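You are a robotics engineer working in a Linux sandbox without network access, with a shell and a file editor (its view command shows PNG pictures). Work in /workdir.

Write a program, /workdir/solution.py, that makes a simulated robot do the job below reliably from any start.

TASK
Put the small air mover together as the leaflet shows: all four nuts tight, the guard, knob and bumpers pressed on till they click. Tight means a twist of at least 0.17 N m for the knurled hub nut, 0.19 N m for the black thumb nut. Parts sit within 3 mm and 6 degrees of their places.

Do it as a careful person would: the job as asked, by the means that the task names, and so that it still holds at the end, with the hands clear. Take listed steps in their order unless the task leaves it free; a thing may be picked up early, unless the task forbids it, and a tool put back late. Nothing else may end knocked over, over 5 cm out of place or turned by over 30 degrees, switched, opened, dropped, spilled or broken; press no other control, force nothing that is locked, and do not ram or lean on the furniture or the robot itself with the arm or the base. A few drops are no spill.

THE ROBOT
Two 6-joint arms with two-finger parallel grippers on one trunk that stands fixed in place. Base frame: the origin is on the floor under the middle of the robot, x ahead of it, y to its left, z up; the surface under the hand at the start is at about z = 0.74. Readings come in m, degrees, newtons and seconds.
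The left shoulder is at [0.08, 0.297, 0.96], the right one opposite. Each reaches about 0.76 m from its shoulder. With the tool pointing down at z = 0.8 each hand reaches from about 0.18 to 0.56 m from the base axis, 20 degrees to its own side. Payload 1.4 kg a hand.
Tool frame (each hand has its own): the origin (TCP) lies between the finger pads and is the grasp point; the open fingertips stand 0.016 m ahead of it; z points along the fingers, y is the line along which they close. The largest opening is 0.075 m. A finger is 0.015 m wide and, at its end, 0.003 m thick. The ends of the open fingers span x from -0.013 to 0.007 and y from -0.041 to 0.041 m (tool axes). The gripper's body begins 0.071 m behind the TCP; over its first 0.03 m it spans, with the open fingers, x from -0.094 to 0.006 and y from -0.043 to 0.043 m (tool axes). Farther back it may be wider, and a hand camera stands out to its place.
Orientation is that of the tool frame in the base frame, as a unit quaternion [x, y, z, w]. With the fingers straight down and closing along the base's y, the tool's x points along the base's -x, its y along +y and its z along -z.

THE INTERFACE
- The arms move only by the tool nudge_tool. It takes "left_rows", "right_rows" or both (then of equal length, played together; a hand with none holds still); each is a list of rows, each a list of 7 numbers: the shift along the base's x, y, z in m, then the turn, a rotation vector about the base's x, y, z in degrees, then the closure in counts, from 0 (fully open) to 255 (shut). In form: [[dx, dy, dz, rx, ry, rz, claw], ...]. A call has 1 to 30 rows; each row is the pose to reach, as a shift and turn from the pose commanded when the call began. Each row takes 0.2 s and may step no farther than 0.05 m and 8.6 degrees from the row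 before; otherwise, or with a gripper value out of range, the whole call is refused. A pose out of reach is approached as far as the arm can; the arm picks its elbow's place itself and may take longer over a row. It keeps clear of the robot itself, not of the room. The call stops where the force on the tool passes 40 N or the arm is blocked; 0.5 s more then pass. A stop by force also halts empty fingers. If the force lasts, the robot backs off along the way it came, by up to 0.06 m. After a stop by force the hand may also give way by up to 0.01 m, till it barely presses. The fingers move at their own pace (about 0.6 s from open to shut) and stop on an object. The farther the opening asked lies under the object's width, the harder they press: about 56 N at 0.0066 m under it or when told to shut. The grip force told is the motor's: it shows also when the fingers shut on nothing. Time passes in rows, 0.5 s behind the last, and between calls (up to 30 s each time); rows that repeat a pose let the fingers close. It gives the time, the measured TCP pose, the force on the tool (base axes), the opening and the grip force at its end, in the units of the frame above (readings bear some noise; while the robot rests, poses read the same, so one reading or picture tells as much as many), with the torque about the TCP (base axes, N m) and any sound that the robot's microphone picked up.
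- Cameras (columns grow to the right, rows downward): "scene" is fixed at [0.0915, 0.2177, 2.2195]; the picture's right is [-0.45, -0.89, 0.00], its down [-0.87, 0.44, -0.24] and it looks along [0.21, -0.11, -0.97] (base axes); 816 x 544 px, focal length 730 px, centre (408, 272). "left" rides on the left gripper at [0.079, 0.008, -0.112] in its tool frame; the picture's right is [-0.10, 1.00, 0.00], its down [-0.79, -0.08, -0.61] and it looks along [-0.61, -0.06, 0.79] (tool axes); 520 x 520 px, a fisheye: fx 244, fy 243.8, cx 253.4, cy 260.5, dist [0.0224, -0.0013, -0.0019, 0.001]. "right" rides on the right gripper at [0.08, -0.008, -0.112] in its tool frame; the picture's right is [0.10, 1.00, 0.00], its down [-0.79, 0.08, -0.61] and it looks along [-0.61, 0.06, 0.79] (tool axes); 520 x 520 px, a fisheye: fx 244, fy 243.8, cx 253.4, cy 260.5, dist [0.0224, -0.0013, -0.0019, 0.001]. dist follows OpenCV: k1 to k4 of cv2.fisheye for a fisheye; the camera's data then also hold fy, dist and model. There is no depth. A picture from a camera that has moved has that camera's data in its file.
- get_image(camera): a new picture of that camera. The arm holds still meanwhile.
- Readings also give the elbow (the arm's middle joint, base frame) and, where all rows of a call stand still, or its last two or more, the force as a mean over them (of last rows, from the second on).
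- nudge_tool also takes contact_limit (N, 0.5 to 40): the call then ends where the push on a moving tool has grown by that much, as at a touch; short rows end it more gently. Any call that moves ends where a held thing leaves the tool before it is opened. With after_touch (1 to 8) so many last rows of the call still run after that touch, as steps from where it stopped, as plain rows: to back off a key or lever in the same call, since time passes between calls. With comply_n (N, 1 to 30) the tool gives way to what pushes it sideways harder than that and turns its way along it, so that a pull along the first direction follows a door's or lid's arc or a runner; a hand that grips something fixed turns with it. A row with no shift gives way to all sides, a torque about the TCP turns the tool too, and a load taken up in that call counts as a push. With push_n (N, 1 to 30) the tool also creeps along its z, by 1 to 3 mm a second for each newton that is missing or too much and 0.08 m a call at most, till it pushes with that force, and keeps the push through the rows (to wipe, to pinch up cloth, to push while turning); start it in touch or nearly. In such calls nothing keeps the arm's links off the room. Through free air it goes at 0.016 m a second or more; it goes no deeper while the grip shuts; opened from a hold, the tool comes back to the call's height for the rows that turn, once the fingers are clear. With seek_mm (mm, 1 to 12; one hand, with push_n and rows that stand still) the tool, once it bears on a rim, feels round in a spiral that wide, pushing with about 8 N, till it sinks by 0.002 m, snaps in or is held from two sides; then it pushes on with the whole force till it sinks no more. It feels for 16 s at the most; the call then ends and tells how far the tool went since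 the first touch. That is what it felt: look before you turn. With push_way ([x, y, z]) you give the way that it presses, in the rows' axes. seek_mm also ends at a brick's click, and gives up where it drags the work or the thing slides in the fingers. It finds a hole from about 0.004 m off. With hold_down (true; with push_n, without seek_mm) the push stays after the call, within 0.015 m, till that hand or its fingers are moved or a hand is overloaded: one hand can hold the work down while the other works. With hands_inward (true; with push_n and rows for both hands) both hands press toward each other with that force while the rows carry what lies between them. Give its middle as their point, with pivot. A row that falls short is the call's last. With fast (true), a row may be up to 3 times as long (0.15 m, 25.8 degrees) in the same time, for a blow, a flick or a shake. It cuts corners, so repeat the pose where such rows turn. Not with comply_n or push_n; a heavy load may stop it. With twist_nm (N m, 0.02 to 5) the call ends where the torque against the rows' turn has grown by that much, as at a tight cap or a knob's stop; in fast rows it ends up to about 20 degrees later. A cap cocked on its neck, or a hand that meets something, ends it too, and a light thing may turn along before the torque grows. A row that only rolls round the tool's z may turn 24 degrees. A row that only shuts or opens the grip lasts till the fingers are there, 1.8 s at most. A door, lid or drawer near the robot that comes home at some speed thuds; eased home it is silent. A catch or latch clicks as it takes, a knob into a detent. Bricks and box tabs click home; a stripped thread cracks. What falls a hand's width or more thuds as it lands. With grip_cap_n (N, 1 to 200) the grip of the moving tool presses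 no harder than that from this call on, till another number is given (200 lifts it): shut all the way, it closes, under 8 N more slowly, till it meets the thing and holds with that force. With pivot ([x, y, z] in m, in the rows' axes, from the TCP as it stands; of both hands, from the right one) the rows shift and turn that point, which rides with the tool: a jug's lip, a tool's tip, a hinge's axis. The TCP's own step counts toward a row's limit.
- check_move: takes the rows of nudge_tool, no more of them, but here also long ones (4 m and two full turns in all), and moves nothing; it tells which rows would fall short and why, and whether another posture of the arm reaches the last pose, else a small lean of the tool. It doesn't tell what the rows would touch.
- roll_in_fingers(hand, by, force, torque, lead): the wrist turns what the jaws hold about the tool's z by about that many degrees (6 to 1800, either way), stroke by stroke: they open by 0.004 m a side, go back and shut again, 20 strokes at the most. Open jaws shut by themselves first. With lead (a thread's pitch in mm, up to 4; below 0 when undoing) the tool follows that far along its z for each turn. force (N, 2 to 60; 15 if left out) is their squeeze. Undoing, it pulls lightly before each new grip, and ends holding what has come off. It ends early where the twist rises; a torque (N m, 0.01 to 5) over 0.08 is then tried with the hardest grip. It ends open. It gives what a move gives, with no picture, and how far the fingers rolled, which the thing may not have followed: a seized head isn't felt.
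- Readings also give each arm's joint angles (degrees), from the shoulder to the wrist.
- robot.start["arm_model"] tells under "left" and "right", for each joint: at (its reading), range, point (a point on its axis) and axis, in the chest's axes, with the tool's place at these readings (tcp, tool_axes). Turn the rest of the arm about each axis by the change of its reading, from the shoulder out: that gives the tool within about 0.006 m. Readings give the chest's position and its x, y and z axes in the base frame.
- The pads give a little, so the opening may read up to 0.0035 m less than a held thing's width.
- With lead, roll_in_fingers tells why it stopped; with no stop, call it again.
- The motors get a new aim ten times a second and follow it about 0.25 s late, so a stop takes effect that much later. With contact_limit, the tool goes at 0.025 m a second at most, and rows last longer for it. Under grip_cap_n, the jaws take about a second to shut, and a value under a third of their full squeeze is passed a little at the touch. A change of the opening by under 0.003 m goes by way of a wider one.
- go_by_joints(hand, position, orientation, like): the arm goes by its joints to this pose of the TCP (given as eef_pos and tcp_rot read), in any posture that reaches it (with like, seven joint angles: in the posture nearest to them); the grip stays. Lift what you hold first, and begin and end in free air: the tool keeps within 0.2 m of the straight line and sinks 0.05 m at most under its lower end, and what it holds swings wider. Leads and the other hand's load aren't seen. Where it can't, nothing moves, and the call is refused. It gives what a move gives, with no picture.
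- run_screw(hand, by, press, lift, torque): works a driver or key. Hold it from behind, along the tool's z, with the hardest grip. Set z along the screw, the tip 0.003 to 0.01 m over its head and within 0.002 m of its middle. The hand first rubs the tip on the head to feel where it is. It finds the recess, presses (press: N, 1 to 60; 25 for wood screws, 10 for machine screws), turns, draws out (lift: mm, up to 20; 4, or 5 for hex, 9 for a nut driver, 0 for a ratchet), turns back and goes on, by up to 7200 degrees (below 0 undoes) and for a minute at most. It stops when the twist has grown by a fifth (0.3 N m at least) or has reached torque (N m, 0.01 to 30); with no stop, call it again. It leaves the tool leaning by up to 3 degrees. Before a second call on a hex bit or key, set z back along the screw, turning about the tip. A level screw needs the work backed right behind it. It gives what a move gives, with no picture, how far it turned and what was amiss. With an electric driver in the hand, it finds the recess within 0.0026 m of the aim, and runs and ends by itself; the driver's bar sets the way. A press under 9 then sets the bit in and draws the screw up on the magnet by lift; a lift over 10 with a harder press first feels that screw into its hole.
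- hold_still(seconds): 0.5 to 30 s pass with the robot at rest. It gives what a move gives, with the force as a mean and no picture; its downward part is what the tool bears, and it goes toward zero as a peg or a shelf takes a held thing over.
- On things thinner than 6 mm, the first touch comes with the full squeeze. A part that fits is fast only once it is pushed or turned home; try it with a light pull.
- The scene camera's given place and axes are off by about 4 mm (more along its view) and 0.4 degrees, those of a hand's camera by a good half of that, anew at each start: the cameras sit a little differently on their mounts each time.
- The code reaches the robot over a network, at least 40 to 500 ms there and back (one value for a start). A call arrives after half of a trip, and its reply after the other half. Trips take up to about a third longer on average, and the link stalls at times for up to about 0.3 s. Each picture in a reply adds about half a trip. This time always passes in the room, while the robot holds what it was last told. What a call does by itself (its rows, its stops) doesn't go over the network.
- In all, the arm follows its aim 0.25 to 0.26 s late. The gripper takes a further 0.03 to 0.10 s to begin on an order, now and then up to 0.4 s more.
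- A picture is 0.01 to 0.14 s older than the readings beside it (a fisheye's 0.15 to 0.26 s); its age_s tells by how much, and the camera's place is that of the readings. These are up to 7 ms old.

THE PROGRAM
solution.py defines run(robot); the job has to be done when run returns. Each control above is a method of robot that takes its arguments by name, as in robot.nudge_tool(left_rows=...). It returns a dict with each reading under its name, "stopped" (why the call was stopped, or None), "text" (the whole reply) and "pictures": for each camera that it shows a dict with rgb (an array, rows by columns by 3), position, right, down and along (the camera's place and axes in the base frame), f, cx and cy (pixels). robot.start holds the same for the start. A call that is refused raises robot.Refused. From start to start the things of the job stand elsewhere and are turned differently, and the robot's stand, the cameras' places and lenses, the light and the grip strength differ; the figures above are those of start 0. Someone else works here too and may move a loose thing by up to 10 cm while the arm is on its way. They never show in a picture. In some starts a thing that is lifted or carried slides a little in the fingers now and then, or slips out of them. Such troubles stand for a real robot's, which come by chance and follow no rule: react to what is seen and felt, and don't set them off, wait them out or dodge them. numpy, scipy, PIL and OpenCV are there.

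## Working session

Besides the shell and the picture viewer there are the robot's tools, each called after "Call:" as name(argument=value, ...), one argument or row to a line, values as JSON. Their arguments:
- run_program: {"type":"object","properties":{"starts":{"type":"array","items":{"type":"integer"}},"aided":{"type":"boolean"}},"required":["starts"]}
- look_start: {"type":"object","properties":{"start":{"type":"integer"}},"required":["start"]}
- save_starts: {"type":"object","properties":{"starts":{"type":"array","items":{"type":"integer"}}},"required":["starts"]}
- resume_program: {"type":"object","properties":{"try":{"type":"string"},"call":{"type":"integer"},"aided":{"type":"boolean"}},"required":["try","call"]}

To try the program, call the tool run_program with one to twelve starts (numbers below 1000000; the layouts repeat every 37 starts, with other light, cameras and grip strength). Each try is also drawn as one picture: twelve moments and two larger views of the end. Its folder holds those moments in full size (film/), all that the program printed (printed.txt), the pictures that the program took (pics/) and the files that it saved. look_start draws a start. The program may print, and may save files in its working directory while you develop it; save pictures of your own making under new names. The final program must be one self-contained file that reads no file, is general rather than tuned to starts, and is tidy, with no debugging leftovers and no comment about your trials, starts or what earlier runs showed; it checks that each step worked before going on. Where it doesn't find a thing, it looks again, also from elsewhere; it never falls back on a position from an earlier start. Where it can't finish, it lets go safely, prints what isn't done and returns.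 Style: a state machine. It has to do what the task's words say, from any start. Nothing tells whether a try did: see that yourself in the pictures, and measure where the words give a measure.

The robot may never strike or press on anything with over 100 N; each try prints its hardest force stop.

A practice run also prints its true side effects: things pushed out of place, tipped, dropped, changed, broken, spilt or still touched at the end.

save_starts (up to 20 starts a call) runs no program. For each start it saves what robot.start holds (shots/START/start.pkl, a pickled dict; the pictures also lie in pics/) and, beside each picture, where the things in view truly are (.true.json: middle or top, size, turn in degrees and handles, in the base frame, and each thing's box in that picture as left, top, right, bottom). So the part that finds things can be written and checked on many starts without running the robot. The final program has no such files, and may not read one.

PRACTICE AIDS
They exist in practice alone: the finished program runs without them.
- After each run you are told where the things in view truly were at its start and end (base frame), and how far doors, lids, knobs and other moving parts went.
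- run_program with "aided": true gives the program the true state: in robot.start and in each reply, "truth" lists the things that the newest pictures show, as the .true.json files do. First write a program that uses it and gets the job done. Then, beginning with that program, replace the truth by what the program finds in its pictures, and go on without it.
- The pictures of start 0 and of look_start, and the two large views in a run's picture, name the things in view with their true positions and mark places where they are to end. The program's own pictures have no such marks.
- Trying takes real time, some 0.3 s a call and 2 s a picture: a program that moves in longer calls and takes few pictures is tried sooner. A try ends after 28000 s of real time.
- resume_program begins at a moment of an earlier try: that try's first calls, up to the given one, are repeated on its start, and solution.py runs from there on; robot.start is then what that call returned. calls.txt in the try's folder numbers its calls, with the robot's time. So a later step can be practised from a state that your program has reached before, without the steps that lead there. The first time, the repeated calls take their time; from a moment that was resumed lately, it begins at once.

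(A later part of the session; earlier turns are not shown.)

```bash
cd /workdir; cat src/e_find.py src/f_world.py; cat dev/harness.py dev/full_dev.py dev/kn.py
```

```text
# ---------------------------------------------------------------- finding things in a picture

# The paint that gives each thing away, and the height and radius (mm) of the blob that it makes.
BLOBS = {'lower': ('orange', 22, 85), 'upper': ('orange', 35, 85), 'impeller': ('white', 14, 64),
         'guard': ('black', 6, 54), 'stand': ('black', 45, 26), 'capacitor': ('green', 20, 16),
         'knob': ('yellow', 10, 14), 'hub nut': ('brass', 7, 12), 'mount': ('blue', 7, 10),
         'nut': ('black', 8, 13), 'motor': ('steel', 15, 30), 'bumper': ('grey', 6, 11)}
# The turn after which a thing looks and fits the same again; round things are not listed.
PERIOD = {'lower': 360 * DEG, 'upper': 360 * DEG, 'knob': 360 * DEG, 'motor': 120 * DEG,
          'grille': 180 * DEG, 'stand': 180 * DEG}


def tints(colour):
    """Hue and saturation as three channels that sum to nought, plus a little of the brightness."""
    grey = colour.mean(-1, keepdims=True) + 0.12
    return ((colour + 0.12) / grey - 1 + 0.2 * np.log(grey / 1.12)).astype(np.float32)


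def saturation(tint):
    return norm(tint - tint.mean(-1, keepdims=True))


class Chart:
    """A picture laid onto a level plane, without the things already known: it suggests where a thing may be."""

    def __init__(self, picture, bodies, kind, raised):
        paint, height, radius = BLOBS[kind]
        self.picture, self.paint = picture, paint
        self.cell = np.clip(radius / 5, 2.5, 6) * MM
        self.radius = radius * MM / self.cell
        eye = picture.pose[:3, 3]
        x, y = np.arange(0.16, 0.86, self.cell), eye[1] + np.arange(-0.4, 0.4, self.cell)
        self.points = np.stack(np.meshgrid(x, y, [TABLE + (height + raised) * MM], indexing='ij'), -1)[:, :, 0]
        pixels = picture.project(self.points)
        self.open = picture.sample(picture.uncovered(bodies), pixels / 4) * (norm(self.points - eye) < 0.46)
        self.tint = tints(picture.sample(picture.colour, pixels))
        self.bare = (saturation(self.tint) < 0.07) & (np.abs(self.tint.mean(-1)) < 0.15)

    def blurred(self, values, width):
        weights = self.open.astype(np.float32)
        blur = lambda image: cv2.GaussianBlur(image.astype(np.float32), (0, 0), width * self.radius)
        return blur(values * weights) / (blur(weights) + 0.02)

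    def blobs(self, count):
        """The cells where the paint stands out most from bare table round it."""
        if self.paint in ('steel', 'white'):
            grey = self.tint.mean(-1)
            like = 4 * np.abs(grey - self.blurred(grey, 0.25)) * (saturation(self.tint) < 0.15)
        else:
            wanted = tints(np.mean(PAINT[self.paint], 0))
            wanted = wanted if saturation(wanted) > 0.1 else np.full(3, -0.1)
            along = self.tint @ wanted / norm(wanted)
            like = np.clip(along - 0.8 * norm(self.tint - along[..., None] * wanted / norm(wanted)), -0.1, None)
            like = np.minimum(like, 1.3 * norm(wanted) + 0.1)
        score = (self.blurred(like, 0.55) - self.blurred(like, 1.6)) * np.minimum(self.blurred(self.bare, 2), 0.35)
        score *= cv2.GaussianBlur(self.open.astype(np.float32), (0, 0), 0.55 * self.radius) > 0.55
        cells = np.argwhere((score == ndimage.maximum_filter(score, int(2 * self.radius))) & (score > 0.005))
        return cells[np.argsort(-score[tuple(cells.T)])[:count]]

    def best_shift(self, group, cell):
        """Slides a drawing of the group round this cell; returns how well it fits at best, and the shift."""
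        size, slack = int(1.9 * self.radius), int(0.7 * self.radius)
        window = np.stack(np.meshgrid(*[np.arange(-size, size + 1)] * 2, [0], indexing='ij'), -1)[:, :, 0]
        rays = (self.points[tuple(cell)] + window * self.cell - self.picture.pose[:3, 3]).reshape(-1, 3)
        drawn = tints(self.picture.cast(group, rays / norm(rays)[:, None])[2]).reshape(window.shape)
        around = lambda image: cv2.getRectSubPix(
            image.astype(np.float32), (2 * (size + slack) + 1,) * 2, (float(cell[1]), float(cell[0])))
        seen = [around(self.tint[..., k] * self.open) for k in range(3)] + [around(self.open)]
        weights = [2 * drawn[..., k] for k in range(3)] + [-norm(drawn) ** 2]
        gain = sum(cv2.matchTemplate(a, np.ascontiguousarray(b), cv2.TM_CCORR) for a, b in zip(seen, weights))
        return gain.max(), np.r_[np.array(np.unravel_index(gain.argmax(), gain.shape)) - slack, 0] * self.cell

    def guesses(self, group, cell):
        """Poses in which the group's first thing may stand at this blob."""
        thing, before = group[0], group[0].local
        spot = upright(*self.points[tuple(cell)][:2], TABLE)
        if thing.kind not in PERIOD or thing.kind == 'knob':
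            return [spot]
        tried = []
        for yaw in np.arange(0, PERIOD[thing.kind] - DEG, 20 * DEG):
            thing.local = spot @ upright(0, 0, 0, yaw)
            gain, shift = (1, 0) if self.paint == 'steel' else self.best_shift(group, cell)
            if gain > 0:
                tried.append((gain, shifted(thing.local, shift)))
        thing.local = before
        return [pose for _, pose in sorted(tried, key=lambda t: -t[0])[:6 if self.paint == 'steel' else 3]]


def colour_errors(picture, group, bodies):
    """How far the group's hue and its brightness, against the table beside it, are from the model's."""
    corners = picture.project(np.vstack([carried(b.pose, b.shape.points) for b in group]))
    low, high = corners.min(0), corners.max(0)
    pixels = np.stack(np.meshgrid(*np.linspace(1.4 * low - 0.4 * high, 1.4 * high - 0.4 * low, 28).T), -1).reshape(-1, 2)
    pixels = pixels[picture.sample(picture.valid, pixels) > 0]
    if len(pixels) < 50:
        return np.full(2, np.inf)
    _, who, drawn = picture.cast(bodies, picture.rays(pixels))
    seen = picture.sample(picture.colour, pixels)
    own = np.isin(who, [bodies.index(b) for b in group])
    table = (who < 0) & (saturation(tints(seen)) < 0.12)
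    if own.sum() < 30 or table.sum() < 30:
        return np.full(2, np.inf)
    off = np.median(tints(seen[own] / np.median(seen[table], 0)) - tints(drawn[own]), 0)
    return np.array([saturation(off), abs(off.mean()) / 0.2])


def pointer_turn(picture, knob, bodies):
    """How far the dark line on the knob is turned from the model's y axis, if it shows clearly."""
    radii, across = np.arange(4.5, 11.6, 0.5), np.arange(-3, 3.1, 0.25)

    def pixels(angles, sideways):
        points = np.stack(np.broadcast_arrays(-sideways, radii[:, None], 17.6), -1).reshape(-1, 3) * MM
        return picture.project(carried(knob.pose @ frame(about(2, angles), np.zeros(3)), points))

    angles = np.arange(-180, 180, 3) * DEG
    fan = pixels(angles, np.zeros(1))
    clear = picture.cast(bodies, picture.rays(fan.reshape(-1, 2)))[1] == bodies.index(knob)
    light = picture.sample(picture.colour, fan)[..., :2].mean(-1)
    dark = np.median(1 - light / (ndimage.median_filter(light, (23, 1), mode='wrap') + 0.05), 1)
    dark = ndimage.gaussian_filter1d(dark, 1.3, mode='wrap')
    if (clear * picture.sample(picture.valid, fan).ravel()).mean() < 0.85 or dark.max() - np.roll(dark, -dark.argmax())[10:-10].max() < 0.05:
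        return None
    angle = angles[dark.argmax()]
    for _ in range(2):
        light = picture.sample(picture.colour, pixels(angle, across))[:, :2].mean(1).reshape(len(radii), -1)
        dark = np.maximum(1 - light / (np.linspace(light[:, 0], light[:, -1], len(across)).T + 1e-3), 0) ** 2
        middles = dark @ across / (dark.sum(1) + 1e-9)
        angle += np.polyfit(np.r_[0, radii], np.r_[0, middles], 1, w=np.r_[0.25, np.ones(len(radii))])[0]
    return angle

# ---------------------------------------------------------------- the table and what stands on it

STAND_FRONT, STAND_TOP = 0.165, 0.905
# Places for a hand: the arm's swing outward (degrees), its reach, its height, and the tool's tilt and turn (degrees).
PARKING = (40, 0.27, 0.96, 10, 0)
LOOKOUTS = [(-50, 0.36, 0.92, 10, 0), (-40, 0.52, 0.92, 25, 0), (-15, 0.58, 0.92, 25, 0), (15, 0.52, 0.92, 20, 0),
            (-5, 0.34, 0.92, 10, 0), (35, 0.36, 0.92, 10, 0)]
MORE_LOOKOUTS = [(swing, reach, 0.9, tilt, 30 * side) for side in (1, -1)
                 for reach, tilt, swings in ((0.28, 0, (-60, -20, 20)), (0.43, 10, (25, -5, -30, -50)), (0.56, 30, (-30, -5, 15)))
                 for swing in swings]


def flat(shift, yaw):
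    """The covariance of something that stands on a level seat."""
    return spread([shift, shift, 0.15], [0.1, 0.1, yaw])


class World:
    """The arms and the things: looking at them, finding them, and moving among them.

    A thing that is not where it should be counts as unseen, but stays an obstacle until it is found again.
    """

    # The share of its edges that a thing must show to count as there: in plain view, and under a held part.
    SURE, HIDDEN = 0.42, 0.25

    def __init__(self, robot):
        self.belief = Belief()
        self.arms = [Arm(robot, self.belief, name) for name in ('left', 'right')]
        self.things = [self.belief.add(Body(kind, SHAPES[kind], None, upright(-FAR, 0, TABLE)), flat(1, 1))
                       for kind in [*BLOBS, 'grille'] for _ in range(3 if kind in ('mount', 'nut', 'bumper') else 1)]
        stand = self.first('stand')
        self.belief.reset(self.first('grille'), stand, shifted(stand.pose, 5 * MM * UP), spread(0.7, 1))
        self.bounds = np.array([[0.45, 0.0], [0.45, 0.0]])

    def first(self, kind):
        return next(thing for thing in self.things if thing.kind == kind)

    def group(self, thing):
        """The thing with all that sits on it."""
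        return [thing] + [b for b in self.things if b.root is thing and b is not thing]

    def scene(self, arm):
        return [arm.fingers] + [b for b in self.things if b.root.seen]

    def unseen(self):
        return [b for b in self.things if b.parent is None and not b.seen]

    def widen_bounds(self):
        """The table is known to reach at least as far as things have been seen standing on it."""
        points = [carried(b.pose, b.shape.footprint())[:, :2] for b in self.things if b.parent is None and b.seen]
        points = np.vstack([self.bounds] + points)
        self.bounds = np.array([points.min(0), points.max(0)])

    def calibrate(self, arm, picture):
        """Finds how the camera sits on the hand from the outline of the fingers."""
        saved = self.belief.saved()
        self.belief.fit(picture, arm.camera, [arm.fingers], [arm.fingers], Belief.WIDE)
        if arm.fingers.match > 0.68:
            arm.fingers.seen = True
        else:
            self.belief.restore(saved)

    def look(self, arm, schedule=Belief.NARROW, enough=SURE):
        """Takes a picture, fits the things in it, and looks in it for those that are missing."""
        picture = arm.picture()
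        bodies = self.scene(arm)
        arm.grey = picture.balance(bodies, arm.grey)
        for body in [arm.fingers] + self.things:
            body.match, body.shown = 0.0, 0
        if not arm.fingers.seen:
            self.calibrate(arm, picture)
            if not arm.fingers.seen:
                return picture
        subjects = [b for b in bodies if norm(b.place - arm.camera.place) < 0.35 + 3 * b.shape.radius
                    and b.root.parent in (None, arm)]
        saved = self.belief.saved()
        start = self.best_start(arm, picture, subjects, bodies)
        self.belief.fit(picture, arm.camera, subjects, bodies, schedule, start=start)
        scores = {b: joint_match(self.group(b)) for b in subjects[1:] if b.root is b}
        weak = [b for b, (match, shown) in scores.items() if shown and match < (0.3 if b.parent else enough)]
        if weak:
            self.belief.restore(saved)
            self.belief.fit(picture, arm.camera, [b for b in subjects if b.root not in weak], bodies, schedule, start=start)
        for thing in weak:
            if thing.parent is None and scores[thing][1] >= 12 + 400 * thing.shape.radius:
                thing.seen = self.regain(arm, picture, thing)
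        for kind in BLOBS:
            self.find(arm, picture, [b for b in self.unseen() if b.kind == kind])
        knob = self.first('knob')
        if knob.match > 0.5 and norm(knob.place - arm.camera.place) < 0.3:
            off = pointer_turn(picture, knob, self.scene(arm))
            if off is not None and (knob is not arm.held or abs(off) > 7 * DEG):
                knob.local = knob.local @ upright(0, 0, 0, off)
        return picture

    def look_from(self, arm, post):
        goal = arm.post(*post)
        if joint_room(arm.joints(goal)) > 0:
            self.travel(arm, goal)
            self.look(arm, Belief.WIDE)

    def lose(self, thing):
        self.belief.reset(thing, None, upright(*thing.place[:2], TABLE), flat(30, 30))
        thing.seen = False

    def best_start(self, arm, picture, subjects, bodies):
        """While the camera's bearing is poorly known, tries the fit from several sides of the estimate."""
        H = self.belief.motion(arm.camera, arm.camera.place)[3:]
        variances, axes = np.linalg.eigh(H @ self.belief.P @ H.T)
        ways = self.belief.P @ H.T @ axes / np.sqrt(variances)
        if variances[-1] < (1.5 * DEG) ** 2 or len(subjects) < 2:
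            return None
        saved, tried = self.belief.saved(), []
        for start in [0 * ways[:, 0], *(1.3 * ways[:, 1:].T), *(-1.3 * ways[:, 1:].T)]:
            self.belief.fit(picture, arm.camera, subjects, bodies, Belief.WIDE[:3], start=start)
            tried.append((joint_match(subjects[1:])[0], start))
            self.belief.restore(saved)
        return max(tried, key=lambda t: t[0])[1]

    def regain(self, arm, picture, thing):
        """Tries whether the thing has only been pushed a little."""
        saved = self.belief.saved()
        self.belief.loosen(thing, flat(8, 4))
        self.belief.fit(picture, arm.camera, self.group(thing), self.scene(arm), Belief.WIDE)
        if joint_match(self.group(thing))[0] > 0.5:
            return True
        self.belief.restore(saved)
        return False

    def find(self, arm, picture, missing):
        """Tries the missing things, all of one kind, at the likeliest blobs and keeps those that fit."""
        if not missing:
            return
        covered = self.first('upper').root is missing[0] is self.first('lower')
        chart = Chart(picture, self.scene(arm), missing[0].kind, 40 * covered)
        for cell in chart.blobs(len(missing) + 2):
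            thing = min(missing, key=lambda b: norm(b.place - chart.points[tuple(cell)]))
            saved, best = self.belief.saved(), (0, None)
            for pose in chart.guesses(self.group(thing), cell):
                best = max(best, (self.trial(arm, picture, thing, pose), self.belief.saved()), key=lambda t: t[0])
                self.belief.restore(saved)
            if best[0] > 0:
                self.belief.restore(best[1])
                missing.remove(thing)
            if not missing:
                return

    def trial(self, arm, picture, thing, pose):
        """Fits the thing from this pose on; returns its match, or nought if it does not look right there."""
        self.belief.reset(thing, None, pose, flat(30, 12))
        thing.seen, picture.pose = True, arm.camera.pose
        group, bodies = self.group(thing), self.scene(arm)
        coloured = saturation(tints(np.array(PAINT[BLOBS[thing.kind][0]][1]))) > 0.1
        limits = np.array([0.6, 0.85] if coloured else [0.12, 0.4])
        if (colour_errors(picture, group, bodies) > limits + [0.25, 0.45]).any():
            return 0
        self.belief.fit(picture, arm.camera, group, bodies, Belief.WIDE[int(thing.shape.radius < 0.02):], 0.5)
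        match, shown = joint_match(group)
        if match < 0.7 or shown < 1050 * sum(b.shape.radius for b in group):
            return 0
        return match * (colour_errors(picture, group, bodies) < limits).all()

    def clearance(self, poses, points, ignore=()):
        """For each tool pose, how far these points of the hand stay from all things (0.03 m at most)."""
        placed = carried(poses, points)
        x, _, z = np.moveaxis(placed, -1, 0)
        stand = np.maximum(x - STAND_FRONT, z - STAND_TOP)
        leaflet = max(self.bounds[1, 0], 0.6) + 0.025 + 0.7 * (z - TABLE) - x
        rooms = [b.distance(placed) for b in self.things if b not in ignore and not isinstance(b.parent, Arm)]
        return np.minimum.reduce(rooms + [z - TABLE + 8 * MM, stand, leaflet]).min(-1)

    def route(self, arm, goal):
        """Joint readings along a free way to the goal: straight up, over on an arc, and straight down."""
        points, best = arm.outline(), None
        heights = (0, 0.025, 0.05, 0.09, 0.13)
        ends = []
        for pose in (arm.pose, goal):
            q = arm.joints(shifted(pose, np.outer(heights, UP)))
            ends.append(q[:1 + int(np.cumprod(joint_room(q[1:]) > -2 * DEG).sum())])
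        s = np.linspace(0, 1, 25)[:, None]
        arc = np.sin(np.pi / 2 * np.minimum(1, 3 * np.minimum(s, 1 - s))) * [0, -DEG, 0, 0, 0, 0]
        at_ends = self.clearance(np.array([arm.pose, goal]), points)
        options = itertools.product(range(len(ends[0])), range(len(ends[1])), (0, 6, 13, 22, 35))
        for i, j, lift in sorted(options, key=lambda o: heights[o[0]] + heights[o[1]] + o[2] / 100):
            q = ends[0][i] * (1 - s) + ends[1][j] * s + lift * arc
            poses = arm.true_at(q)
            wanted = np.minimum.reduce([np.full(len(q), 0.02),
                                        at_ends[0] - MM + 0.5 * norm(poses[:, :3, 3] - arm.pose[:3, 3]),
                                        at_ends[1] - MM + 0.5 * norm(poses[:, :3, 3] - goal[:3, 3])])
            lack = (wanted - self.clearance(poses, points)).max()
            if best is None or lack < best[0]:
                best = lack, np.r_[ends[0][1:i + 1], q[1:], ends[1][:j][::-1]]
            if lack <= 0:
                break
        if best[0] > 0.012:
            raise Trouble('there is no free way for the hand')
        return best[1]

    def travel(self, arm, goal):
        """Takes the hand to the goal through free air, once the other one is out of the way."""
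        for other in self.arms:
            if other is not arm:
                self.park(other)
        self.fly(arm, goal)

    def park(self, arm):
        goal = arm.post(*PARKING)
        if norm(arm.pose[:3, 3] - goal[:3, 3]) > 0.04:
            self.fly(arm, goal)

    def fly(self, arm, goal):
        stopped = arm.play(arm.paced(tool_at(arm.root, self.route(arm, goal)), 0.038), 2)
        arm.rebase(0.5)
        if stopped:
            raise Trouble(f'the {arm.name} arm was stopped on its way')


import sys,os,time,pickle,json,traceback
import numpy as np,cv2
import core as C
from models import KEY
np.set_printoptions(precision=2,suppress=True,linewidth=200)
OFFS={'lower':(22.5,-24.3),'upper':(22.2,-9.3),'motor':(0,10.3)}
REN={'cap':'capacitor','hubnut':'hub nut'}
def truth_pose(t):
    k=KEY[t['name']];k=REN.get(k,k);R=C.about(2,np.radians(t['yaw']))
    p=np.array(t['centre'])-R@np.r_[OFFS.get(k,(0,0)),0]*1e-3;p[2]=t['foot_top_z'][0]
    return k,C.frame(R,p)
class Proxy:
    def __init__(s,robot,n=0):
        s.robot=robot;s.start=robot.start;s.Refused=robot.Refused;s.n=n;s.log=[];s.truth=robot.start.get('truth');s.t0=time.time();s.last=robot.start
        s.f=open('log.pkl','wb');pickle.dump(dict(n=n,name='start',r=robot.start),s.f)
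    def __getattr__(s,name):
        if name.startswith('__'): raise AttributeError(name)
        def f(**k):
            r=getattr(s.robot,name)(**k);s.n+=1
            pickle.dump(dict(n=s.n,name=name,args=k,r=r),s.f);s.f.flush()
            if r.get('truth'): s.truth=r['truth']
            if 'clock' in r and 'left_eef_pos' in r:
                s.last=r
                h=k.get('hand') or ('left' if 'left_rows' in k else 'right')
                rows=k.get(h+'_rows');o={a:(np.round(b,3).tolist() if isinstance(b,(list,float)) else b) for a,b in k.items() if not a.endswith('rows')}
                d=f"{len(rows)}r {np.array(rows[-1][:3])*1e3} {np.linalg.norm(rows[-1][3:6]):.0f}d c{rows[-1][6]}" if rows else name
                extra=[l for l in r['text'].split('\n') if l and not l.startswith(('left','right','clock','chest','truth','{','[','  ')) and 'truth' not in l and 'stops so far' not in l]
                print(f"  #{s.n} t{r['clock']:.0f} {h[0]} {d} {o or ''} -> {np.array(r[h+'_eef_pos'])*1e3} F{np.array(r[h+'_wrist_force'])} Mz{r[h+'_wrist_torque'][2]} g{r[h+'_finger_gap']*1e3:.1f}/{r[h+'_grip_force']:.0f} {'STOP '+str(r['stopped']) if r['stopped'] else ''} {' | '.join(extra)[:400]}",flush=True)
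            return r
        return f
def overlay(p,bodies,k=2):
    im=cv2.resize(np.clip(p.rgb,0,255).astype(np.uint8)[:,:,::-1],None,fx=k,fy=k,interpolation=cv2.INTER_CUBIC)
    for b in bodies:
        pts,px,nr,st=p.edges(b,bodies)
        if not len(pts): continue
        y,w=C.matched(*p.peaks(px,nr,st,3),np.zeros(len(px)),.8)
        for q,ww in zip(px,w): cv2.circle(im,tuple(np.round(((q+.5)*k-.5)*8).astype(int)),7,(0,255,0) if ww>.5 else (255,0,255),-1,cv2.LINE_AA,3)
    return im
def hook(px,overlays=True):
    os.makedirs('ov',exist_ok=True);look=C.World.look
    def f(self,arm,*a,**k):
        p=look(self,arm,*a,**k)
        print(f"  #{px.n} look {arm.name[0]}",' '.join(f"{b.kind[:3]}{'*' if b is arm.held else ''}{b.match:.2f}/{b.shown}" for b in [arm.fingers]+self.things if b.shown>=6 and (b.match<.6 or b.kind in('lower','fingers') or b.parent is not None or C.norm(b.place-arm.pose[:3,3])<.1)),flush=True)
        if overlays: cv2.imwrite(f'ov/{px.n:03d}.jpg',overlay(p,[arm.fingers]+self.things))
        return p
    C.World.look=f
class _P(pickle.Pickler):
    def persistent_id(s,o):
        if isinstance(o,Proxy): return 'robot'
        if isinstance(o,C.Shape):
            if o is C.CASING: return 'casing'
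            for k,v in C.SHAPES.items():
                if v is o: return k
class _U(pickle.Unpickler):
    def persistent_load(s,i): return s.px if i=='robot' else C.CASING if i=='casing' else C.SHAPES[i]
def snap(px,obj,label=''):
    os.makedirs('snap',exist_ok=True)
    with open(f'snap/{px.n:04d}.pkl','wb') as f: _P(f).dump(obj)
def load(px,path):
    u=_U(open(path,'rb'));u.px=px;return u.load()
def show_truth(px,kinds=None):
    th=[(t,*truth_pose(t)) for t in px.truth or [] if t['name'] in KEY]
    low=[T for t,k,T in th if k=='lower']
    if not low: return
    L=low[0];out=[f"lower {L[:3,3]*1e3} yaw {np.degrees(C.yaw_of(L)):.0f}"]
    for t,k,T in th:
        X=C.inverse(L)@T
        if k!='lower' and C.norm(X[:2,3])<.15 and (kinds is None or k in kinds): out.append(f"{k} {X[:3,3]*1e3} yaw{np.degrees(C.yaw_of(X)):.0f} tilt{t['tilt']}")
    print('  TRUTH',' ; '.join(out),flush=True)
def wrap(main,n=0,overlays=True):
    def run(robot):
        keep=sys.stdout;sys.stdout=open('out.txt','w');px=Proxy(robot,n);hook(px,overlays)
        try: main(px)
        except Exception: traceback.print_exc(file=sys.stdout)
        print(f'END calls {px.n} real {time.time()-px.t0:.0f} cpu {time.process_time():.0f}');sys.stdout.flush();sys.stdout=keep
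        print(''.join(open('out.txt').readlines()[-3:])[-600:])
    return run
def readlog(p):
    f=open(p,'rb');L=[]
    while True:
        try: L.append(pickle.load(f))
        except (EOFError,pickle.UnpicklingError): return L
class Replay:
    class Refused(Exception): pass
    def __init__(s,folder,n=None):
        s.L=readlog(f'/workdir/runs/{folder}/log.pkl');s.k=0 if n is None else [e['n'] for e in s.L].index(n);s.start=s.L[s.k]['r']
    def __getattr__(s,name):
        if name.startswith('__'): raise AttributeError(name)
        def f(**k):
            s.k+=1;e=s.L[s.k]
            assert e['name']==name,(e['n'],e['name'],name)
            return e['r']
        return f

def start_no():
    import re
    m=re.search(r'start(\d+)',os.getcwd());return int(m.group(1)) if m else -1
def true_of(px,body):
    c=[truth_pose(t)+(t,) for t in px.truth or [] if t['name'] in KEY];c=[(C.norm(T[:3,3]-body.place),T,t) for k,T,t in c if k==body.kind]
    return min(c,key=lambda c:c[0])[1:] if c else (None,None)
class Dev(C.Assembly):
    limit=1e9;skip=False
    def step(s,state):
        px=s.robot;S=C.State
        if state in(S.CHOOSE,S.ALIGN,S.SCREW): snap(px,(s,state))
        if px.last['clock']>s.limit and state==S.CHOOSE: print('@ LIMIT');return S.FINISH
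        before=s.troubles[s.seat];seat=s.seat;n0=px.n;t0=px.last['clock'];c0=time.process_time()
        new=super().step(state)
        l=s.leg;txt=''
        if state==S.SURVEY: txt=f"unseen {[b.kind for b in s.world.unseen()]} bounds {s.world.bounds.ravel()}"
        elif new==S.REACH: txt=f"{l.part.kind} {l.arm.name[0]}{np.degrees(np.arccos(-l.hold[2,2])):.0f} cost {l.cost:.1f} from {l.part.place[:2]} to {'seat' if l.seat.base else l.seat.pose[:2,3]} dyaw {np.degrees(C.wrapped(C.yaw_of(l.seat.pose)-C.yaw_of(l.part.pose))):.0f}"
        elif state==S.GRASP: txt=f"gap {s.arm.gap*1e3:.1f}"
        elif state==S.DRAG: d=C.difference(s.shell.pose,l.seat.pose);txt=f"off {d[:2]*1e3} {np.degrees(d[5]):.0f} seen {s.shell.seen} m{s.shell.match:.2f}"
        elif state in(S.ALIGN,S.INSERT,S.RELEASE): txt=f"miss {l.seat.miss(l.part)*1e3} skew {np.degrees(l.seat.skew(l.part))} m{l.part.match:.2f}/{l.part.shown}"
        elif state==S.SCREW: txt=f"turned {seat.turned:.0f} z {seat.miss(seat.part)[2]*1e3:.1f} m{seat.part.match:.2f}"
        if state in(S.RELEASE,S.SCREW):
            p=seat.part if state==S.SCREW else l.part;T,t=true_of(px,p);L,_=true_of(px,s.shell)
            if T is not None and L is not None: X=C.inverse(L)@T;txt+=f" TRUE {X[:3,3]*1e3} yaw {np.degrees(C.yaw_of(X)):.0f} tilt {t['tilt']}"
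        bad=s.troubles[seat]>before
        print(f"@ {n0}-{px.n} t{t0:.0f}+{px.last['clock']-t0:.0f} cpu{time.process_time()-c0:.0f} {s.seat.kind} {state.name}{' BAD' if bad else ''} {txt}",flush=True)
        if s.skip and bad and state==S.RELEASE and seat.fastening=='press' and l.part.root.seen: seat.part,seat.done=l.part,True;return S.CHOOSE
        if s.skip and new==S.FINISH and state!=S.FINISH and not all(x.done for x in s.seats) and seat.kind not in('mount','motor','impeller','upper'):
            print('@ SKIP',seat.kind)
            if s.arm.held:
                s.troubles[seat]=0
                try: s.recover()
                except C.Trouble: pass
                s.finish()
                if s.arm.held: return None
            else: s.let_go(s.arm.gap+.013,.04)
            seat.done=True;return S.CHOOSE
        return new
import sys;sys.path.insert(0,'/workdir/dev')
from harness import *
def main(px):
    A=Dev(px);A.skip=True;A.limit=2300;A.run()
run=wrap(main,0,True)
from harness import *
from core import *
import re,copy
def job(s):
    d=f'/workdir/runs/017_start{s}';L=open(d+'/out.txt').read()
    n=int(re.findall(r'@ (\d+)-\d+ .* knob CHOOSE',L)[-1]);end=int(re.findall(r'@ \d+-(\d+) .* knob RELEASE',L)[-1])
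    r=Replay(f'017_start{s}',n);A,st=load(r,f'{d}/snap/{n:04d}.pkl');out=[];pt=C.pointer_turn
    def f(p,knob,bodies):
        off=pt(p,knob,bodies);e=r.L[r.k];t=[t for t in e['r'].get('truth',[]) if 'knob' in t['name']]
        if t:
            q=copy.copy(p);q.mask=None
            out.append(dict(s=s,n=e['n'],p=q,T=knob.pose,off=off,true=t[0]['yaw'],held=A.arm.held is knob,seated=knob.parent is A.shell,gap=A.arm.gap,hand=A.arm.pose))
        return off
    C.pointer_turn=f
    while r.L[r.k]['n']<end: st=C.Assembly.step(A,st)
    C.pointer_turn=pt
    return out
if __name__=='__main__':
    from multiprocessing import Pool
    D=sum(Pool(2).map(job,[0,1,2,3,6,8,10,12,15,18,19],1),[]);pickle.dump(D,open('knob.pkl','wb'))
    for d in D: print(d['s'],d['n'],'H' if d['held'] else 'S' if d['seated'] else 'T',f"{np.degrees(wrapped(yaw_of(d['T'])+(d['off'] or 0)-d['true']*DEG)):.0f}",'none' if d['off'] is None else '',end=' | ')
```

```bash
cd /workdir/dev; cat st.py s.sh c.sh ed.py; python st.py 017 | cut -c1-900
```

```text
import sys,re,glob,collections
run=sys.argv[1]
for f in sorted(glob.glob(f'/workdir/runs/{run}_start*/out.txt'),key=lambda f:int(re.search(r'start(\d+)',f).group(1))):
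    s=re.search(r'start(\d+)',f).group(1);T=collections.Counter();seq=[];cur=None
    for l in open(f):
        m=re.match(r'@ (\d+)-(\d+) t(\d+)\+(\d+) cpu(\d+) (.*?) ([A-Z]{4,})( BAD)? ?(.*)',l)
        if not m: continue
        a,b,t,dt,cpu,kind,st,bad,txt=m.groups();T[st]+=int(dt)
        if st in('CHOOSE','ARRANGE') and 'cost' in txt:
            mm=re.match(r'(.*?) ([lr]\d+) cost',txt);cur=[mm.group(1)[:3]+('>' if 'to seat' not in txt else ':')+mm.group(2),''];seq.append(cur)
        elif st=='SEARCH': seq.append([f'S({dt})',''])
        elif st=='SCREW': seq.append([f'scr({dt}s{"!" if bad else ""})',''])
        elif cur is not None and st=='INSERT': cur[1]+='i'+('!' if bad else '')
        elif cur is not None and bad: cur[1]+=f'[{st[:3]}!]'
    print(s,' '.join(a+(b if b!='i' else '') for a,b in seq));print('   ',' '.join(f'{k[:3]}{v}' for k,v in T.items() if v>9))
#!/bin/bash
# usage: s.sh run start [grep-out pattern]
grep -v '^  #' /workdir/runs/$1_start$2/out.txt | grep -v -E "${3:-REACH $|CARRY $|CHOOSE $|RECOVER $}" | sed -E 's/ +/ /g; s/\[ /[/g; s/ cpu[0-4] / /; s/^@ //; s/([0-9]\.[0-9])[0-9]+( |\])/\1\2/g' | cut -c1-170
#!/bin/bash
# usage: c.sh run start from to
awk -v a=$3 -v b=$4 '/^  #/{n=substr($1,2)+0} n>=a && n<=b' /workdir/runs/$1_start$2/out.txt | sed -E "s/ +/ /g; s/\[ /[/g; s/([0-9]\.[0-9])[0-9]+( |\])/\1\2/g; s/'//g; s/grip_cap_n/cap/; s/fast: True/fast/; s/\.0 / /g" | cut -c1-${5:-165}
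def sub(p,pairs):
    p='/workdir/'+p;s=open(p).read()
    for a,b in pairs:
        assert s.count(a)==1,(p,a,s.count(a))
        s=s.replace(a,b)
    open(p,'w').write(s)
def between(p,a,b,new):
    p='/workdir/'+p;s=open(p).read();i=s.index(a);j=s.index(b,i);open(p,'w').write(s[:i]+new+s[j:])
0 low>l20 mou:l10 mou:l0 mou:l10 mot:r10 imp:r20 hub:r10 scr(146s) kno:l30 cap>r52 cap:r10 gri:r20ii upp:l20 nut:r0 scr(158s) nut:l10 scr(139s) nut:l10 scr(198s) bum:l20 bum:l10iiii!iiii!i bum:l10iiii!iiii!i bum:l10iiii!iiii!i bum:l10iiii!iiii!i bum:l20iiii! bum:r0 gua:r10
    SUR73 REA157 GRA157 DRA10 CAR101 ALI318 INS425 REL98 SCR641 REC24
1 mou:r10 mou:l10 mou:l20 mot:r0 mot:r0 imp:r10 hub:r10 scr(141s) kno:l20 cap:r0 gri:r10 upp:l20 nut:l30 scr(150s) nut:l30ii scr(201s) nut:l10 scr(133s) bum>l38 S(17) bum:r10 bum:l10iiii!iiii!i bum:l10iiii!iiii!i bum:l10iiii!iiii!i bum:l20 bum:l20 gua:r10
    SUR66 REA177 GRA138 CAR96 ALI218 INS350 REL91 SCR625 SEA17 REC18
2 hub>r0 nut>r10 nut>l0 low>r20 mou:l0 mou:l20 mou:l10 mot:r10 imp:r20 hub:r10 scr(162s) kno:l20 cap:r30 gri:r30iiii!iiii!iiii!i[REL!] gri:l10i[REL!] gri:l10ii upp:l20 nut:l0 scr(156s) nut:r0 scr(147s) nut:l30 scr(259s) bum:l10 bum>l52 bum:r10 bum:l20 gua:r10 S(4) gua:r10
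    SUR118 REA233 GRA206 CAR102 ALI264 INS245 REL142 DRA18 SCR724 REC21
3 kno>r0 kno>r0 mou>r10 mou>l0 nut>l0 low>r20 mou:r10 mou:r0 mou:l20 mot:r0 imp:r10iii hub:r10 scr(152s) kno:r0 cap:r10 gri:r30 upp:l30ii! S(285) S(290)
    SUR127 REA125 GRA95 CAR56 ALI116 INS87 REL57 DRA19 SCR152 REC10 SEA575
6 low>r30 mou:l20 mou:l10ii mou:l30ii mot:r10 imp:r30 hub:r10ii[REL!] S(236) S(248) kno:r10 cap:r0 gri:r38 upp:l20 nut:l38 scr(178s) nut:l20 scr(146s) nut:l10 scr(144s) bum:l30 bum:l10 bum:l30iiii!i bum:r0ii gua:r20
    SUR133 REA150 GRA129 DRA12 CAR77 ALI141 INS165 REL89 REC13 SEA484 SCR468
8 kno>r0 bum>l0 bum>l10 bum>l0 low>r20 mou:l20 mou:l0iiii mou:l20 mot:r10 imp:r30 hub:r10ii[REL!] S(220) S(231) kno:r0 cap>r59 cap:r10 gri:r38 upp:l10 nut>l52 nut:r20 scr(189s) nut:l10 scr(142s) nut>l38 nut:l10 scr(148s) bum:l30 bum:l0 bum:l20 gua:r20
    SUR58 REA187 GRA178 CAR91 ALI133 INS136 REL109 DRA11 REC10 SEA451 SCR479
10 hub>r10 nut>r0 low>r30 mou:r20iii mou>l0 mou:r20 mou:l30 mot:r10 imp:r30 hub:r10ii scr(172s) kno>l30 kno:l30ii cap:r10 gri:r45ii upp:l38[CAR!] upp:l38 nut:r10 scr(149s) nut>l0 nut:r30 scr(262s) nut:l30 scr(246s) bum:r30 bum>l10 bum:r30 bum:l30 gua:r20
    SUR151 REA223 GRA165 CAR87 ALI147 INS144 REL113 DRA12 SCR829
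12 kno>r20 kno>r20 nut>r0 low>r20 low>r20 mou:l20 mou:l20 mou:l20ii mou:l30ii mot:r10 imp:r30 hub:r10 scr(145s) kno:r0i[REL!] cap:r10 gri:r52 upp>l45 upp:l30 nut:r20 scr(214s) nut:l10ii scr(163s) nut:r0 scr(142s) bum:l38 bum:l10iiii!iiii!i bum:l10 bum>l0 bum:r20 gua:r30
    SUR58 REA201 GRA171 CAR83 ALI168 INS204 REL107 DRA29 SCR664
13 low>r20 mou:r20 mou:l20 mou>l20 mou:r20 S(233) S(230)
    SUR136 REA45 GRA41 DRA12 CAR15 ALI29 INS17 REL20 SEA463
15 mou>l0 low>r20 mou:l10 mou:l0 mou:l10 mot:r10 imp:r20 hub:r10iii scr(142s) kno:r10 cap:r0 gri:r20 upp>l30 upp:l20 nut:r10iii scr(134s) nut:l20 scr(170s) nut:l0 scr(191s) bum>l0 bum:l20 bum:l10 bum:l0 gua:r10
    SUR114 REA178 GRA141 CAR74 ALI122 INS114 REL87 DRA16 SCR637
18 nut>r10 low>r20 mou:l30 mou:l20 mou:l30ii mot:r10 imp:r30 hub:r10 scr(140s) kno>l0 kno:r20i[REL!] cap:r20 gri:r45 upp>l38 upp:l20 nut:r0 scr(214s) nut:l20 scr(160s) nut:r0 scr(127s) bum:r30 S(3) bum:r20 bum:l10 bum>l0 bum:r20 gua:r10
    SUR59 REA186 GRA153 CAR84 ALI105 INS87 REL100 DRA11 SCR641
19 nut>r20 bum>l20 low>l20 low>l20 low>l20 mou:l10 mou:l10 mou>l52 mou:l10 mot>r10 mot:l20 imp>r38[CAR!] S(12) imp>r38 imp:l30 hub>r20 hub:l20 scr(141s) kno:l0 cap:r20 gri:r59 upp:l30 nut:l20 scr(201s) nut:l10 scr(141s) nut:l10 scr(141s) bum:l10 bum:l10 bum:l30 gua>r10 gua:l20
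    SUR60 REA215 GRA192 CAR86 ALI115 INS98 REL114 DRA31 SEA12 SCR624
```

```bash
cd /workdir/dev; for s in 0 1 2 3 6 8 10 12 15 18 19; do echo "== $s"; grep -E '^@.*grille|^grille' ../runs/017_start$s/out.txt | cut -c1-170; done
```

```text
== 0
@ 282-282 t529+0 cpu0 grille CHOOSE grille r20 cost 1.1 from [ 0.57 -0.34] to seat dyaw -165
@ 282-284 t529+5 cpu0 grille REACH 
@ 284-288 t534+5 cpu0 grille GRASP gap 4.0
@ 288-289 t540+3 cpu0 grille CARRY 
@ 289-297 t543+9 cpu8 grille ALIGN miss [-1.14  0.58 41.33] skew [0.31 0.07] m0.00/0
@ 297-300 t552+7 cpu0 grille INSERT miss [ 3.99 -0.49 43.66] skew [ 0.57 -0.16] m0.00/0
@ 300-305 t558+5 cpu6 grille ALIGN miss [-2.79 -1.37 40.2 ] skew [ 0.45 -0.1 ] m0.00/0
@ 305-309 t564+7 cpu3 grille INSERT miss [-0.71  0.12 -0.62] skew [ 0.47 -0.05] m0.00/0
@ 309-313 t570+7 cpu1 grille RELEASE miss [-0.72  0.09  0.  ] skew [0.12 0.01] m0.71/38 TRUE [125.29  53.13   7.  ] yaw -0 tilt 0
== 1
@ 246-246 t482+0 cpu0 grille CHOOSE grille r10 cost 0.6 from [ 0.53 -0.43] to seat dyaw -179
@ 246-248 t482+5 cpu0 grille REACH 
@ 248-252 t487+5 cpu0 grille GRASP gap 3.9
@ 252-253 t492+3 cpu0 grille CARRY 
@ 253-258 t495+4 cpu5 grille ALIGN miss [ 0.73  0.53 42.97] skew [0.06 0.15] m0.00/0
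@ 258-262 t500+6 cpu2 grille INSERT miss [-0.75 -0.28 -0.98] skew [0.05 0.08] m0.00/0
@ 262-266 t506+6 cpu1 grille RELEASE miss [-0.8  -0.26  0.  ] skew [0.18 0.55] m0.64/37 TRUE [125.86  52.91   7.  ] yaw -0 tilt 0
== 2
@ 309-309 t732+0 cpu0 grille CHOOSE grille r30 cost 4.0 from [ 0.63 -0.44] to seat dyaw 3
@ 309-311 t732+6 cpu0 grille REACH 
@ 311-315 t738+8 cpu0 grille GRASP gap 4.0
@ 315-316 t746+6 cpu0 grille CARRY 
@ 316-321 t752+8 cpu8 grille ALIGN miss [-1.12 -0.59 39.48] skew [0.19 0.09] m0.00/0
@ 321-324 t760+10 cpu0 grille INSERT miss [ 3.56  0.84 43.34] skew [ 0.51 -0.22] m0.00/0
@ 324-332 t770+13 cpu10 grille ALIGN miss [-1.   -0.35 42.98] skew [ 0.23 -0.17] m0.00/0
@ 332-335 t783+9 cpu0 grille INSERT miss [ 5.03  2.13 42.59] skew [ 2.   -0.42] m0.00/0
@ 335-343 t792+12 cpu9 grille ALIGN miss [-0.75 -0.2  41.63] skew [0.08 0.02] m0.00/0
@ 343-346 t804+9 cpu0 grille INSERT miss [ 4.5  -0.07 42.03] skew [1.13 0.19] m0.00/0
@ 346-351 t813+8 cpu8 grille ALIGN miss [ 2.26  0.56 41.45] skew [0.15 0.22] m0.00/0
grille, insert: the part does not go home on its seat
@ 351-352 t820+7 cpu0 grille INSERT BAD miss [ 4.21  0.5  35.39] skew [ 0.89 -0.06] m0.00/0
@ 352-354 t828+3 cpu0 grille RECOVER 
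@ 354-355 t831+2 cpu0 grille CARRY 
@ 355-363 t832+14 cpu10 grille ALIGN miss [-3.65  0.86 41.16] skew [ 0.14 -0.16] m0.00/0
@ 363-369 t846+17 cpu4 grille INSERT miss [-4.79 -1.78 39.65] skew [0.16 0.54] m0.00/0
@ 369-377 t864+12 cpu11 grille ALIGN miss [ 0.77  0.05 41.41] skew [0.06 0.01] m0.00/0
@ 377-380 t876+10 cpu0 grille INSERT miss [ 3.3  -0.76 42.6 ] skew [ 1.32 -0.35] m0.00/0
@ 380-388 t886+12 cpu9 grille ALIGN miss [-1.57 -0.18 41.31] skew [0.17 0.15] m0.00/0
@ 388-391 t898+10 cpu0 grille INSERT miss [ 4.54 -1.88 41.34] skew [ 1.61 -0.38] m0.00/0
@ 391-396 t908+6 cpu6 grille ALIGN miss [ 4.28  1.1  42.99] skew [ 0.31 -0.27] m0.00/0
grille, insert: the part does not go home on its seat
@ 396-397 t914+6 cpu0 grille INSERT BAD miss [ 6.39  0.33 36.3 ] skew [0.69 0.48] m0.00/0
@ 397-399 t921+3 cpu0 grille RECOVER 
@ 399-400 t924+2 cpu0 grille CARRY 
@ 400-405 t925+6 cpu5 grille ALIGN miss [-0.07  0.6  43.74] skew [ 0.12 -0.08] m0.00/0
@ 405-408 t932+9 cpu0 grille INSERT miss [ 4.7  -1.61 41.16] skew [1.65 0.33] m0.00/0
@ 408-416 t940+10 cpu7 grille ALIGN miss [-2.9  -0.56 40.4 ] skew [ 0.13 -0.15] m0.00/0
@ 416-419 t951+8 cpu0 grille INSERT miss [ 3.58  0.02 42.5 ] skew [1.4 0.2] m0.00/0
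@ 419-424 t959+5 cpu4 grille ALIGN miss [-0.85  0.02 42.55] skew [0.22 0.05] m0.00/0
@ 424-427 t965+8 cpu0 grille INSERT miss [ 4.99  0.44 40.85] skew [ 1.52 -0.44] m0.00/0
@ 427-432 t973+5 cpu5 grille ALIGN miss [ 1.97  1.39 44.01] skew [0.1  0.07] m0.00/0
grille, insert: the part does not go home on its seat
@ 432-433 t978+6 cpu0 grille INSERT BAD miss [ 5.53  1.51 36.33] skew [0.96 0.14] m0.00/0
@ 433-435 t984+3 cpu0 grille RECOVER 
@ 435-436 t988+2 cpu0 grille CARRY 
@ 436-444 t989+12 cpu9 grille ALIGN miss [-3.13 -0.21 41.85] skew [ 0.09 -0.14] m0.00/0
@ 444-448 t1002+8 cpu2 grille INSERT miss [-4.91 -0.54  1.94] skew [0.36 0.46] m0.00/0
grille, release: the part sits askew
@ 448-452 t1010+9 cpu1 grille RELEASE BAD miss [-4.73 -1.07  2.06] skew [0.42 0.47] m0.77/69 TRUE [124.76  54.46   7.  ] yaw -179 tilt 0
@ 452-456 t1019+6 cpu2 grille RECOVER 
@ 456-456 t1025+0 cpu0 grille CHOOSE grille l10 cost 0.4 from [0.36 0.08] to seat dyaw -1
@ 456-459 t1025+12 cpu1 grille REACH 
@ 459-463 t1037+9 cpu1 grille GRASP gap 4.0
@ 463-464 t1046+2 cpu0 grille CARRY 
@ 464-472 t1048+11 cpu7 grille ALIGN miss [-3.78  0.26 42.43] skew [0.09 0.02] m0.00/0
@ 472-476 t1059+8 cpu2 grille INSERT miss [-4.56 -0.14  2.35] skew [0.38 0.09] m0.00/0
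grille, release: the part sits askew
@ 476-480 t1067+9 cpu1 grille RELEASE BAD miss [-3.99  0.08  1.59] skew [0.9 0.1] m0.80/73 TRUE [124.76  54.46   7.  ] yaw -180 tilt 0
@ 480-484 t1075+6 cpu1 grille RECOVER 
@ 484-484 t1082+0 cpu0 grille CHOOSE grille l10 cost 0.4 from [0.36 0.08] to seat dyaw 0
@ 484-486 t1082+4 cpu1 grille REACH 
@ 486-490 t1086+9 cpu1 grille GRASP gap 4.3
@ 490-491 t1094+2 cpu0 grille CARRY 
@ 491-502 t1096+15 cpu9 grille ALIGN miss [-3.06  0.02 42.06] skew [ 0.11 -0.33] m0.00/0
@ 502-505 t1112+8 cpu0 grille INSERT miss [-6.91  4.32 42.32] skew [ 0.41 -0.28] m0.00/0
@ 505-510 t1120+6 cpu6 grille ALIGN miss [-0.92 -0.05 42.35] skew [ 0.19 -0.23] m0.00/0
@ 510-514 t1126+8 cpu2 grille INSERT miss [-1.31  0.06  1.59] skew [ 0.46 -0.07] m0.00/0
@ 514-518 t1135+8 cpu1 grille RELEASE miss [-1.21  0.19  0.  ] skew [ 0.24 -0.2 ] m0.80/68 TRUE [124.76  54.46   7.  ] yaw -180 tilt 0
== 3
@ 373-373 t702+0 cpu0 grille CHOOSE grille r30 cost 3.2 from [ 0.59 -0.48] to seat dyaw -119
@ 373-375 t702+5 cpu0 grille REACH 
@ 375-379 t707+5 cpu0 grille GRASP gap 3.8
@ 379-380 t712+4 cpu0 grille CARRY 
@ 380-385 t716+5 cpu5 grille ALIGN miss [-0.59 -0.3  41.35] skew [0.22 0.19] m0.00/0
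@ 385-389 t721+6 cpu3 grille INSERT miss [ 0.1  -0.59 -1.15] skew [ 0.2  -0.61] m0.00/0
@ 389-393 t727+7 cpu1 grille RELEASE miss [ 0.26 -0.83  0.  ] skew [ 0.2  -0.19] m0.68/57 TRUE [125.72  53.5    7.  ] yaw -0 tilt 0
== 6
@ 440-440 t940+0 cpu0 grille CHOOSE grille r38 cost 8.6 from [ 0.68 -0.38] to seat dyaw -137
@ 440-442 t940+6 cpu0 grille REACH 
@ 442-446 t945+6 cpu0 grille GRASP gap 4.0
@ 446-447 t951+3 cpu0 grille CARRY 
@ 447-452 t954+5 cpu6 grille ALIGN miss [-0.8   1.12 43.59] skew [0.29 0.19] m0.00/0
@ 452-456 t959+8 cpu4 grille INSERT miss [ 0.38 -0.11 -0.99] skew [0.16 0.17] m0.00/0
@ 456-460 t967+8 cpu1 grille RELEASE miss [ 0.41 -0.19  0.  ] skew [0.08 0.19] m0.71/58 TRUE [125.89  54.31   7.  ] yaw 1 tilt 0
== 8
@ 508-508 t1004+0 cpu0 grille CHOOSE grille r38 cost 6.7 from [ 0.63 -0.49] to seat dyaw -136
@ 508-510 t1004+5 cpu0 grille REACH 
@ 510-515 t1009+7 cpu0 grille GRASP gap 4.1
@ 515-516 t1016+4 cpu0 grille CARRY 
@ 516-524 t1020+7 cpu6 grille ALIGN miss [-0.36 -0.28 41.14] skew [ 0.23 -0.01] m0.00/0
@ 524-528 t1027+6 cpu2 grille INSERT miss [ 0.23  0.1  -0.86] skew [ 0.58 -0.38] m0.00/0
@ 528-532 t1033+7 cpu1 grille RELEASE miss [ 0.39 -0.24 -0.  ] skew [ 0.16 -0.3 ] m0.66/48 TRUE [126.52  53.19   7.  ] yaw 0 tilt 0
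== 10
@ 381-381 t779+0 cpu0 grille CHOOSE grille r45 cost 12.6 from [ 0.68 -0.44] to seat dyaw 101
@ 381-383 t779+6 cpu0 grille REACH 
@ 383-387 t785+6 cpu0 grille GRASP gap 4.8
@ 387-388 t791+5 cpu0 grille CARRY 
@ 388-393 t796+7 cpu8 grille ALIGN miss [ 0.12  0.57 41.37] skew [0.35 0.1 ] m0.00/0
@ 393-396 t803+9 cpu0 grille INSERT miss [-1.58  1.14 40.79] skew [ 1.26 -0.73] m0.00/0
@ 396-401 t812+7 cpu8 grille ALIGN miss [ 0.22 -1.02 42.3 ] skew [0.1 0.2] m0.00/0
@ 401-405 t819+9 cpu4 grille INSERT miss [ 0.31 -2.9   0.07] skew [0.22 0.01] m0.00/0
@ 405-409 t828+9 cpu1 grille RELEASE miss [ 0.65 -2.73 -0.  ] skew [ 0.11 -0.15] m0.66/61 TRUE [125.49  52.99   7.  ] yaw -180 tilt 0
== 12
@ 302-302 t608+0 cpu0 grille CHOOSE grille r52 cost 21.0 from [ 0.68 -0.54] to seat dyaw -126
@ 302-304 t608+6 cpu0 grille REACH 
@ 304-308 t614+6 cpu0 grille GRASP gap 3.8
@ 308-309 t620+4 cpu0 grille CARRY 
@ 309-314 t624+6 cpu6 grille ALIGN miss [-0.42  0.29 46.2 ] skew [0.12 0.05] m0.00/0
@ 314-318 t629+8 cpu3 grille INSERT miss [ 0.21  0.49 -0.73] skew [ 0.52 -0.04] m0.00/0
@ 318-322 t637+7 cpu1 grille RELEASE miss [0.27 0.35 0.  ] skew [ 0.05 -0.09] m0.62/35 TRUE [127.08  52.92   7.  ] yaw -0 tilt 0
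== 15
@ 308-308 t604+0 cpu0 grille CHOOSE grille r20 cost 1.4 from [ 0.58 -0.39] to seat dyaw 178
@ 308-310 t604+6 cpu1 grille REACH 
@ 310-315 t610+7 cpu0 grille GRASP gap 4.0
@ 315-316 t616+3 cpu0 grille CARRY 
@ 316-321 t619+6 cpu7 grille ALIGN miss [ 0.19  0.88 44.74] skew [0.15 0.02] m0.00/0
@ 321-325 t625+7 cpu3 grille INSERT miss [ 0.02 -0.3  -1.86] skew [ 0.21 -0.23] m0.00/0
@ 325-329 t632+7 cpu1 grille RELEASE miss [ 0.01 -0.28 -0.  ] skew [0.2  0.02] m0.82/36 TRUE [126.89  52.39   7.  ] yaw -0 tilt 0
== 18
@ 290-290 t551+0 cpu0 grille CHOOSE grille r45 cost 12.5 from [ 0.68 -0.48] to seat dyaw -132
@ 290-292 t551+5 cpu0 grille REACH 
@ 292-296 t556+5 cpu0 grille GRASP gap 3.9
@ 296-297 t561+3 cpu0 grille CARRY 
@ 297-305 t564+9 cpu9 grille ALIGN miss [ 0.82  0.37 41.57] skew [0.1  0.09] m0.00/0
@ 305-309 t573+7 cpu3 grille INSERT miss [-0.31 -0.39 -1.01] skew [ 0.34 -0.07] m0.00/0
@ 309-313 t580+7 cpu1 grille RELEASE miss [-0.27 -0.53  0.  ] skew [0.14 0.24] m0.65/36 TRUE [125.03  54.9    7.  ] yaw 1 tilt 0
== 19
@ 376-376 t738+0 cpu0 grille CHOOSE grille r59 cost 31.6 from [ 0.68 -0.33] to seat dyaw -136
@ 376-378 t738+6 cpu0 grille REACH 
@ 378-382 t744+6 cpu0 grille GRASP gap 4.0
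@ 382-383 t750+4 cpu0 grille CARRY 
@ 383-388 t754+4 cpu5 grille ALIGN miss [-1.1  -0.01 41.87] skew [0.07 0.13] m0.00/0
@ 388-392 t758+7 cpu3 grille INSERT miss [-0.81  0.35  0.99] skew [ 0.49 -0.49] m0.00/0
@ 392-396 t766+7 cpu1 grille RELEASE miss [-0.26 -0.28  0.  ] skew [ 0.18 -0.57] m0.77/23 TRUE [125.8   53.88   7.  ] yaw 0 tilt 0
```

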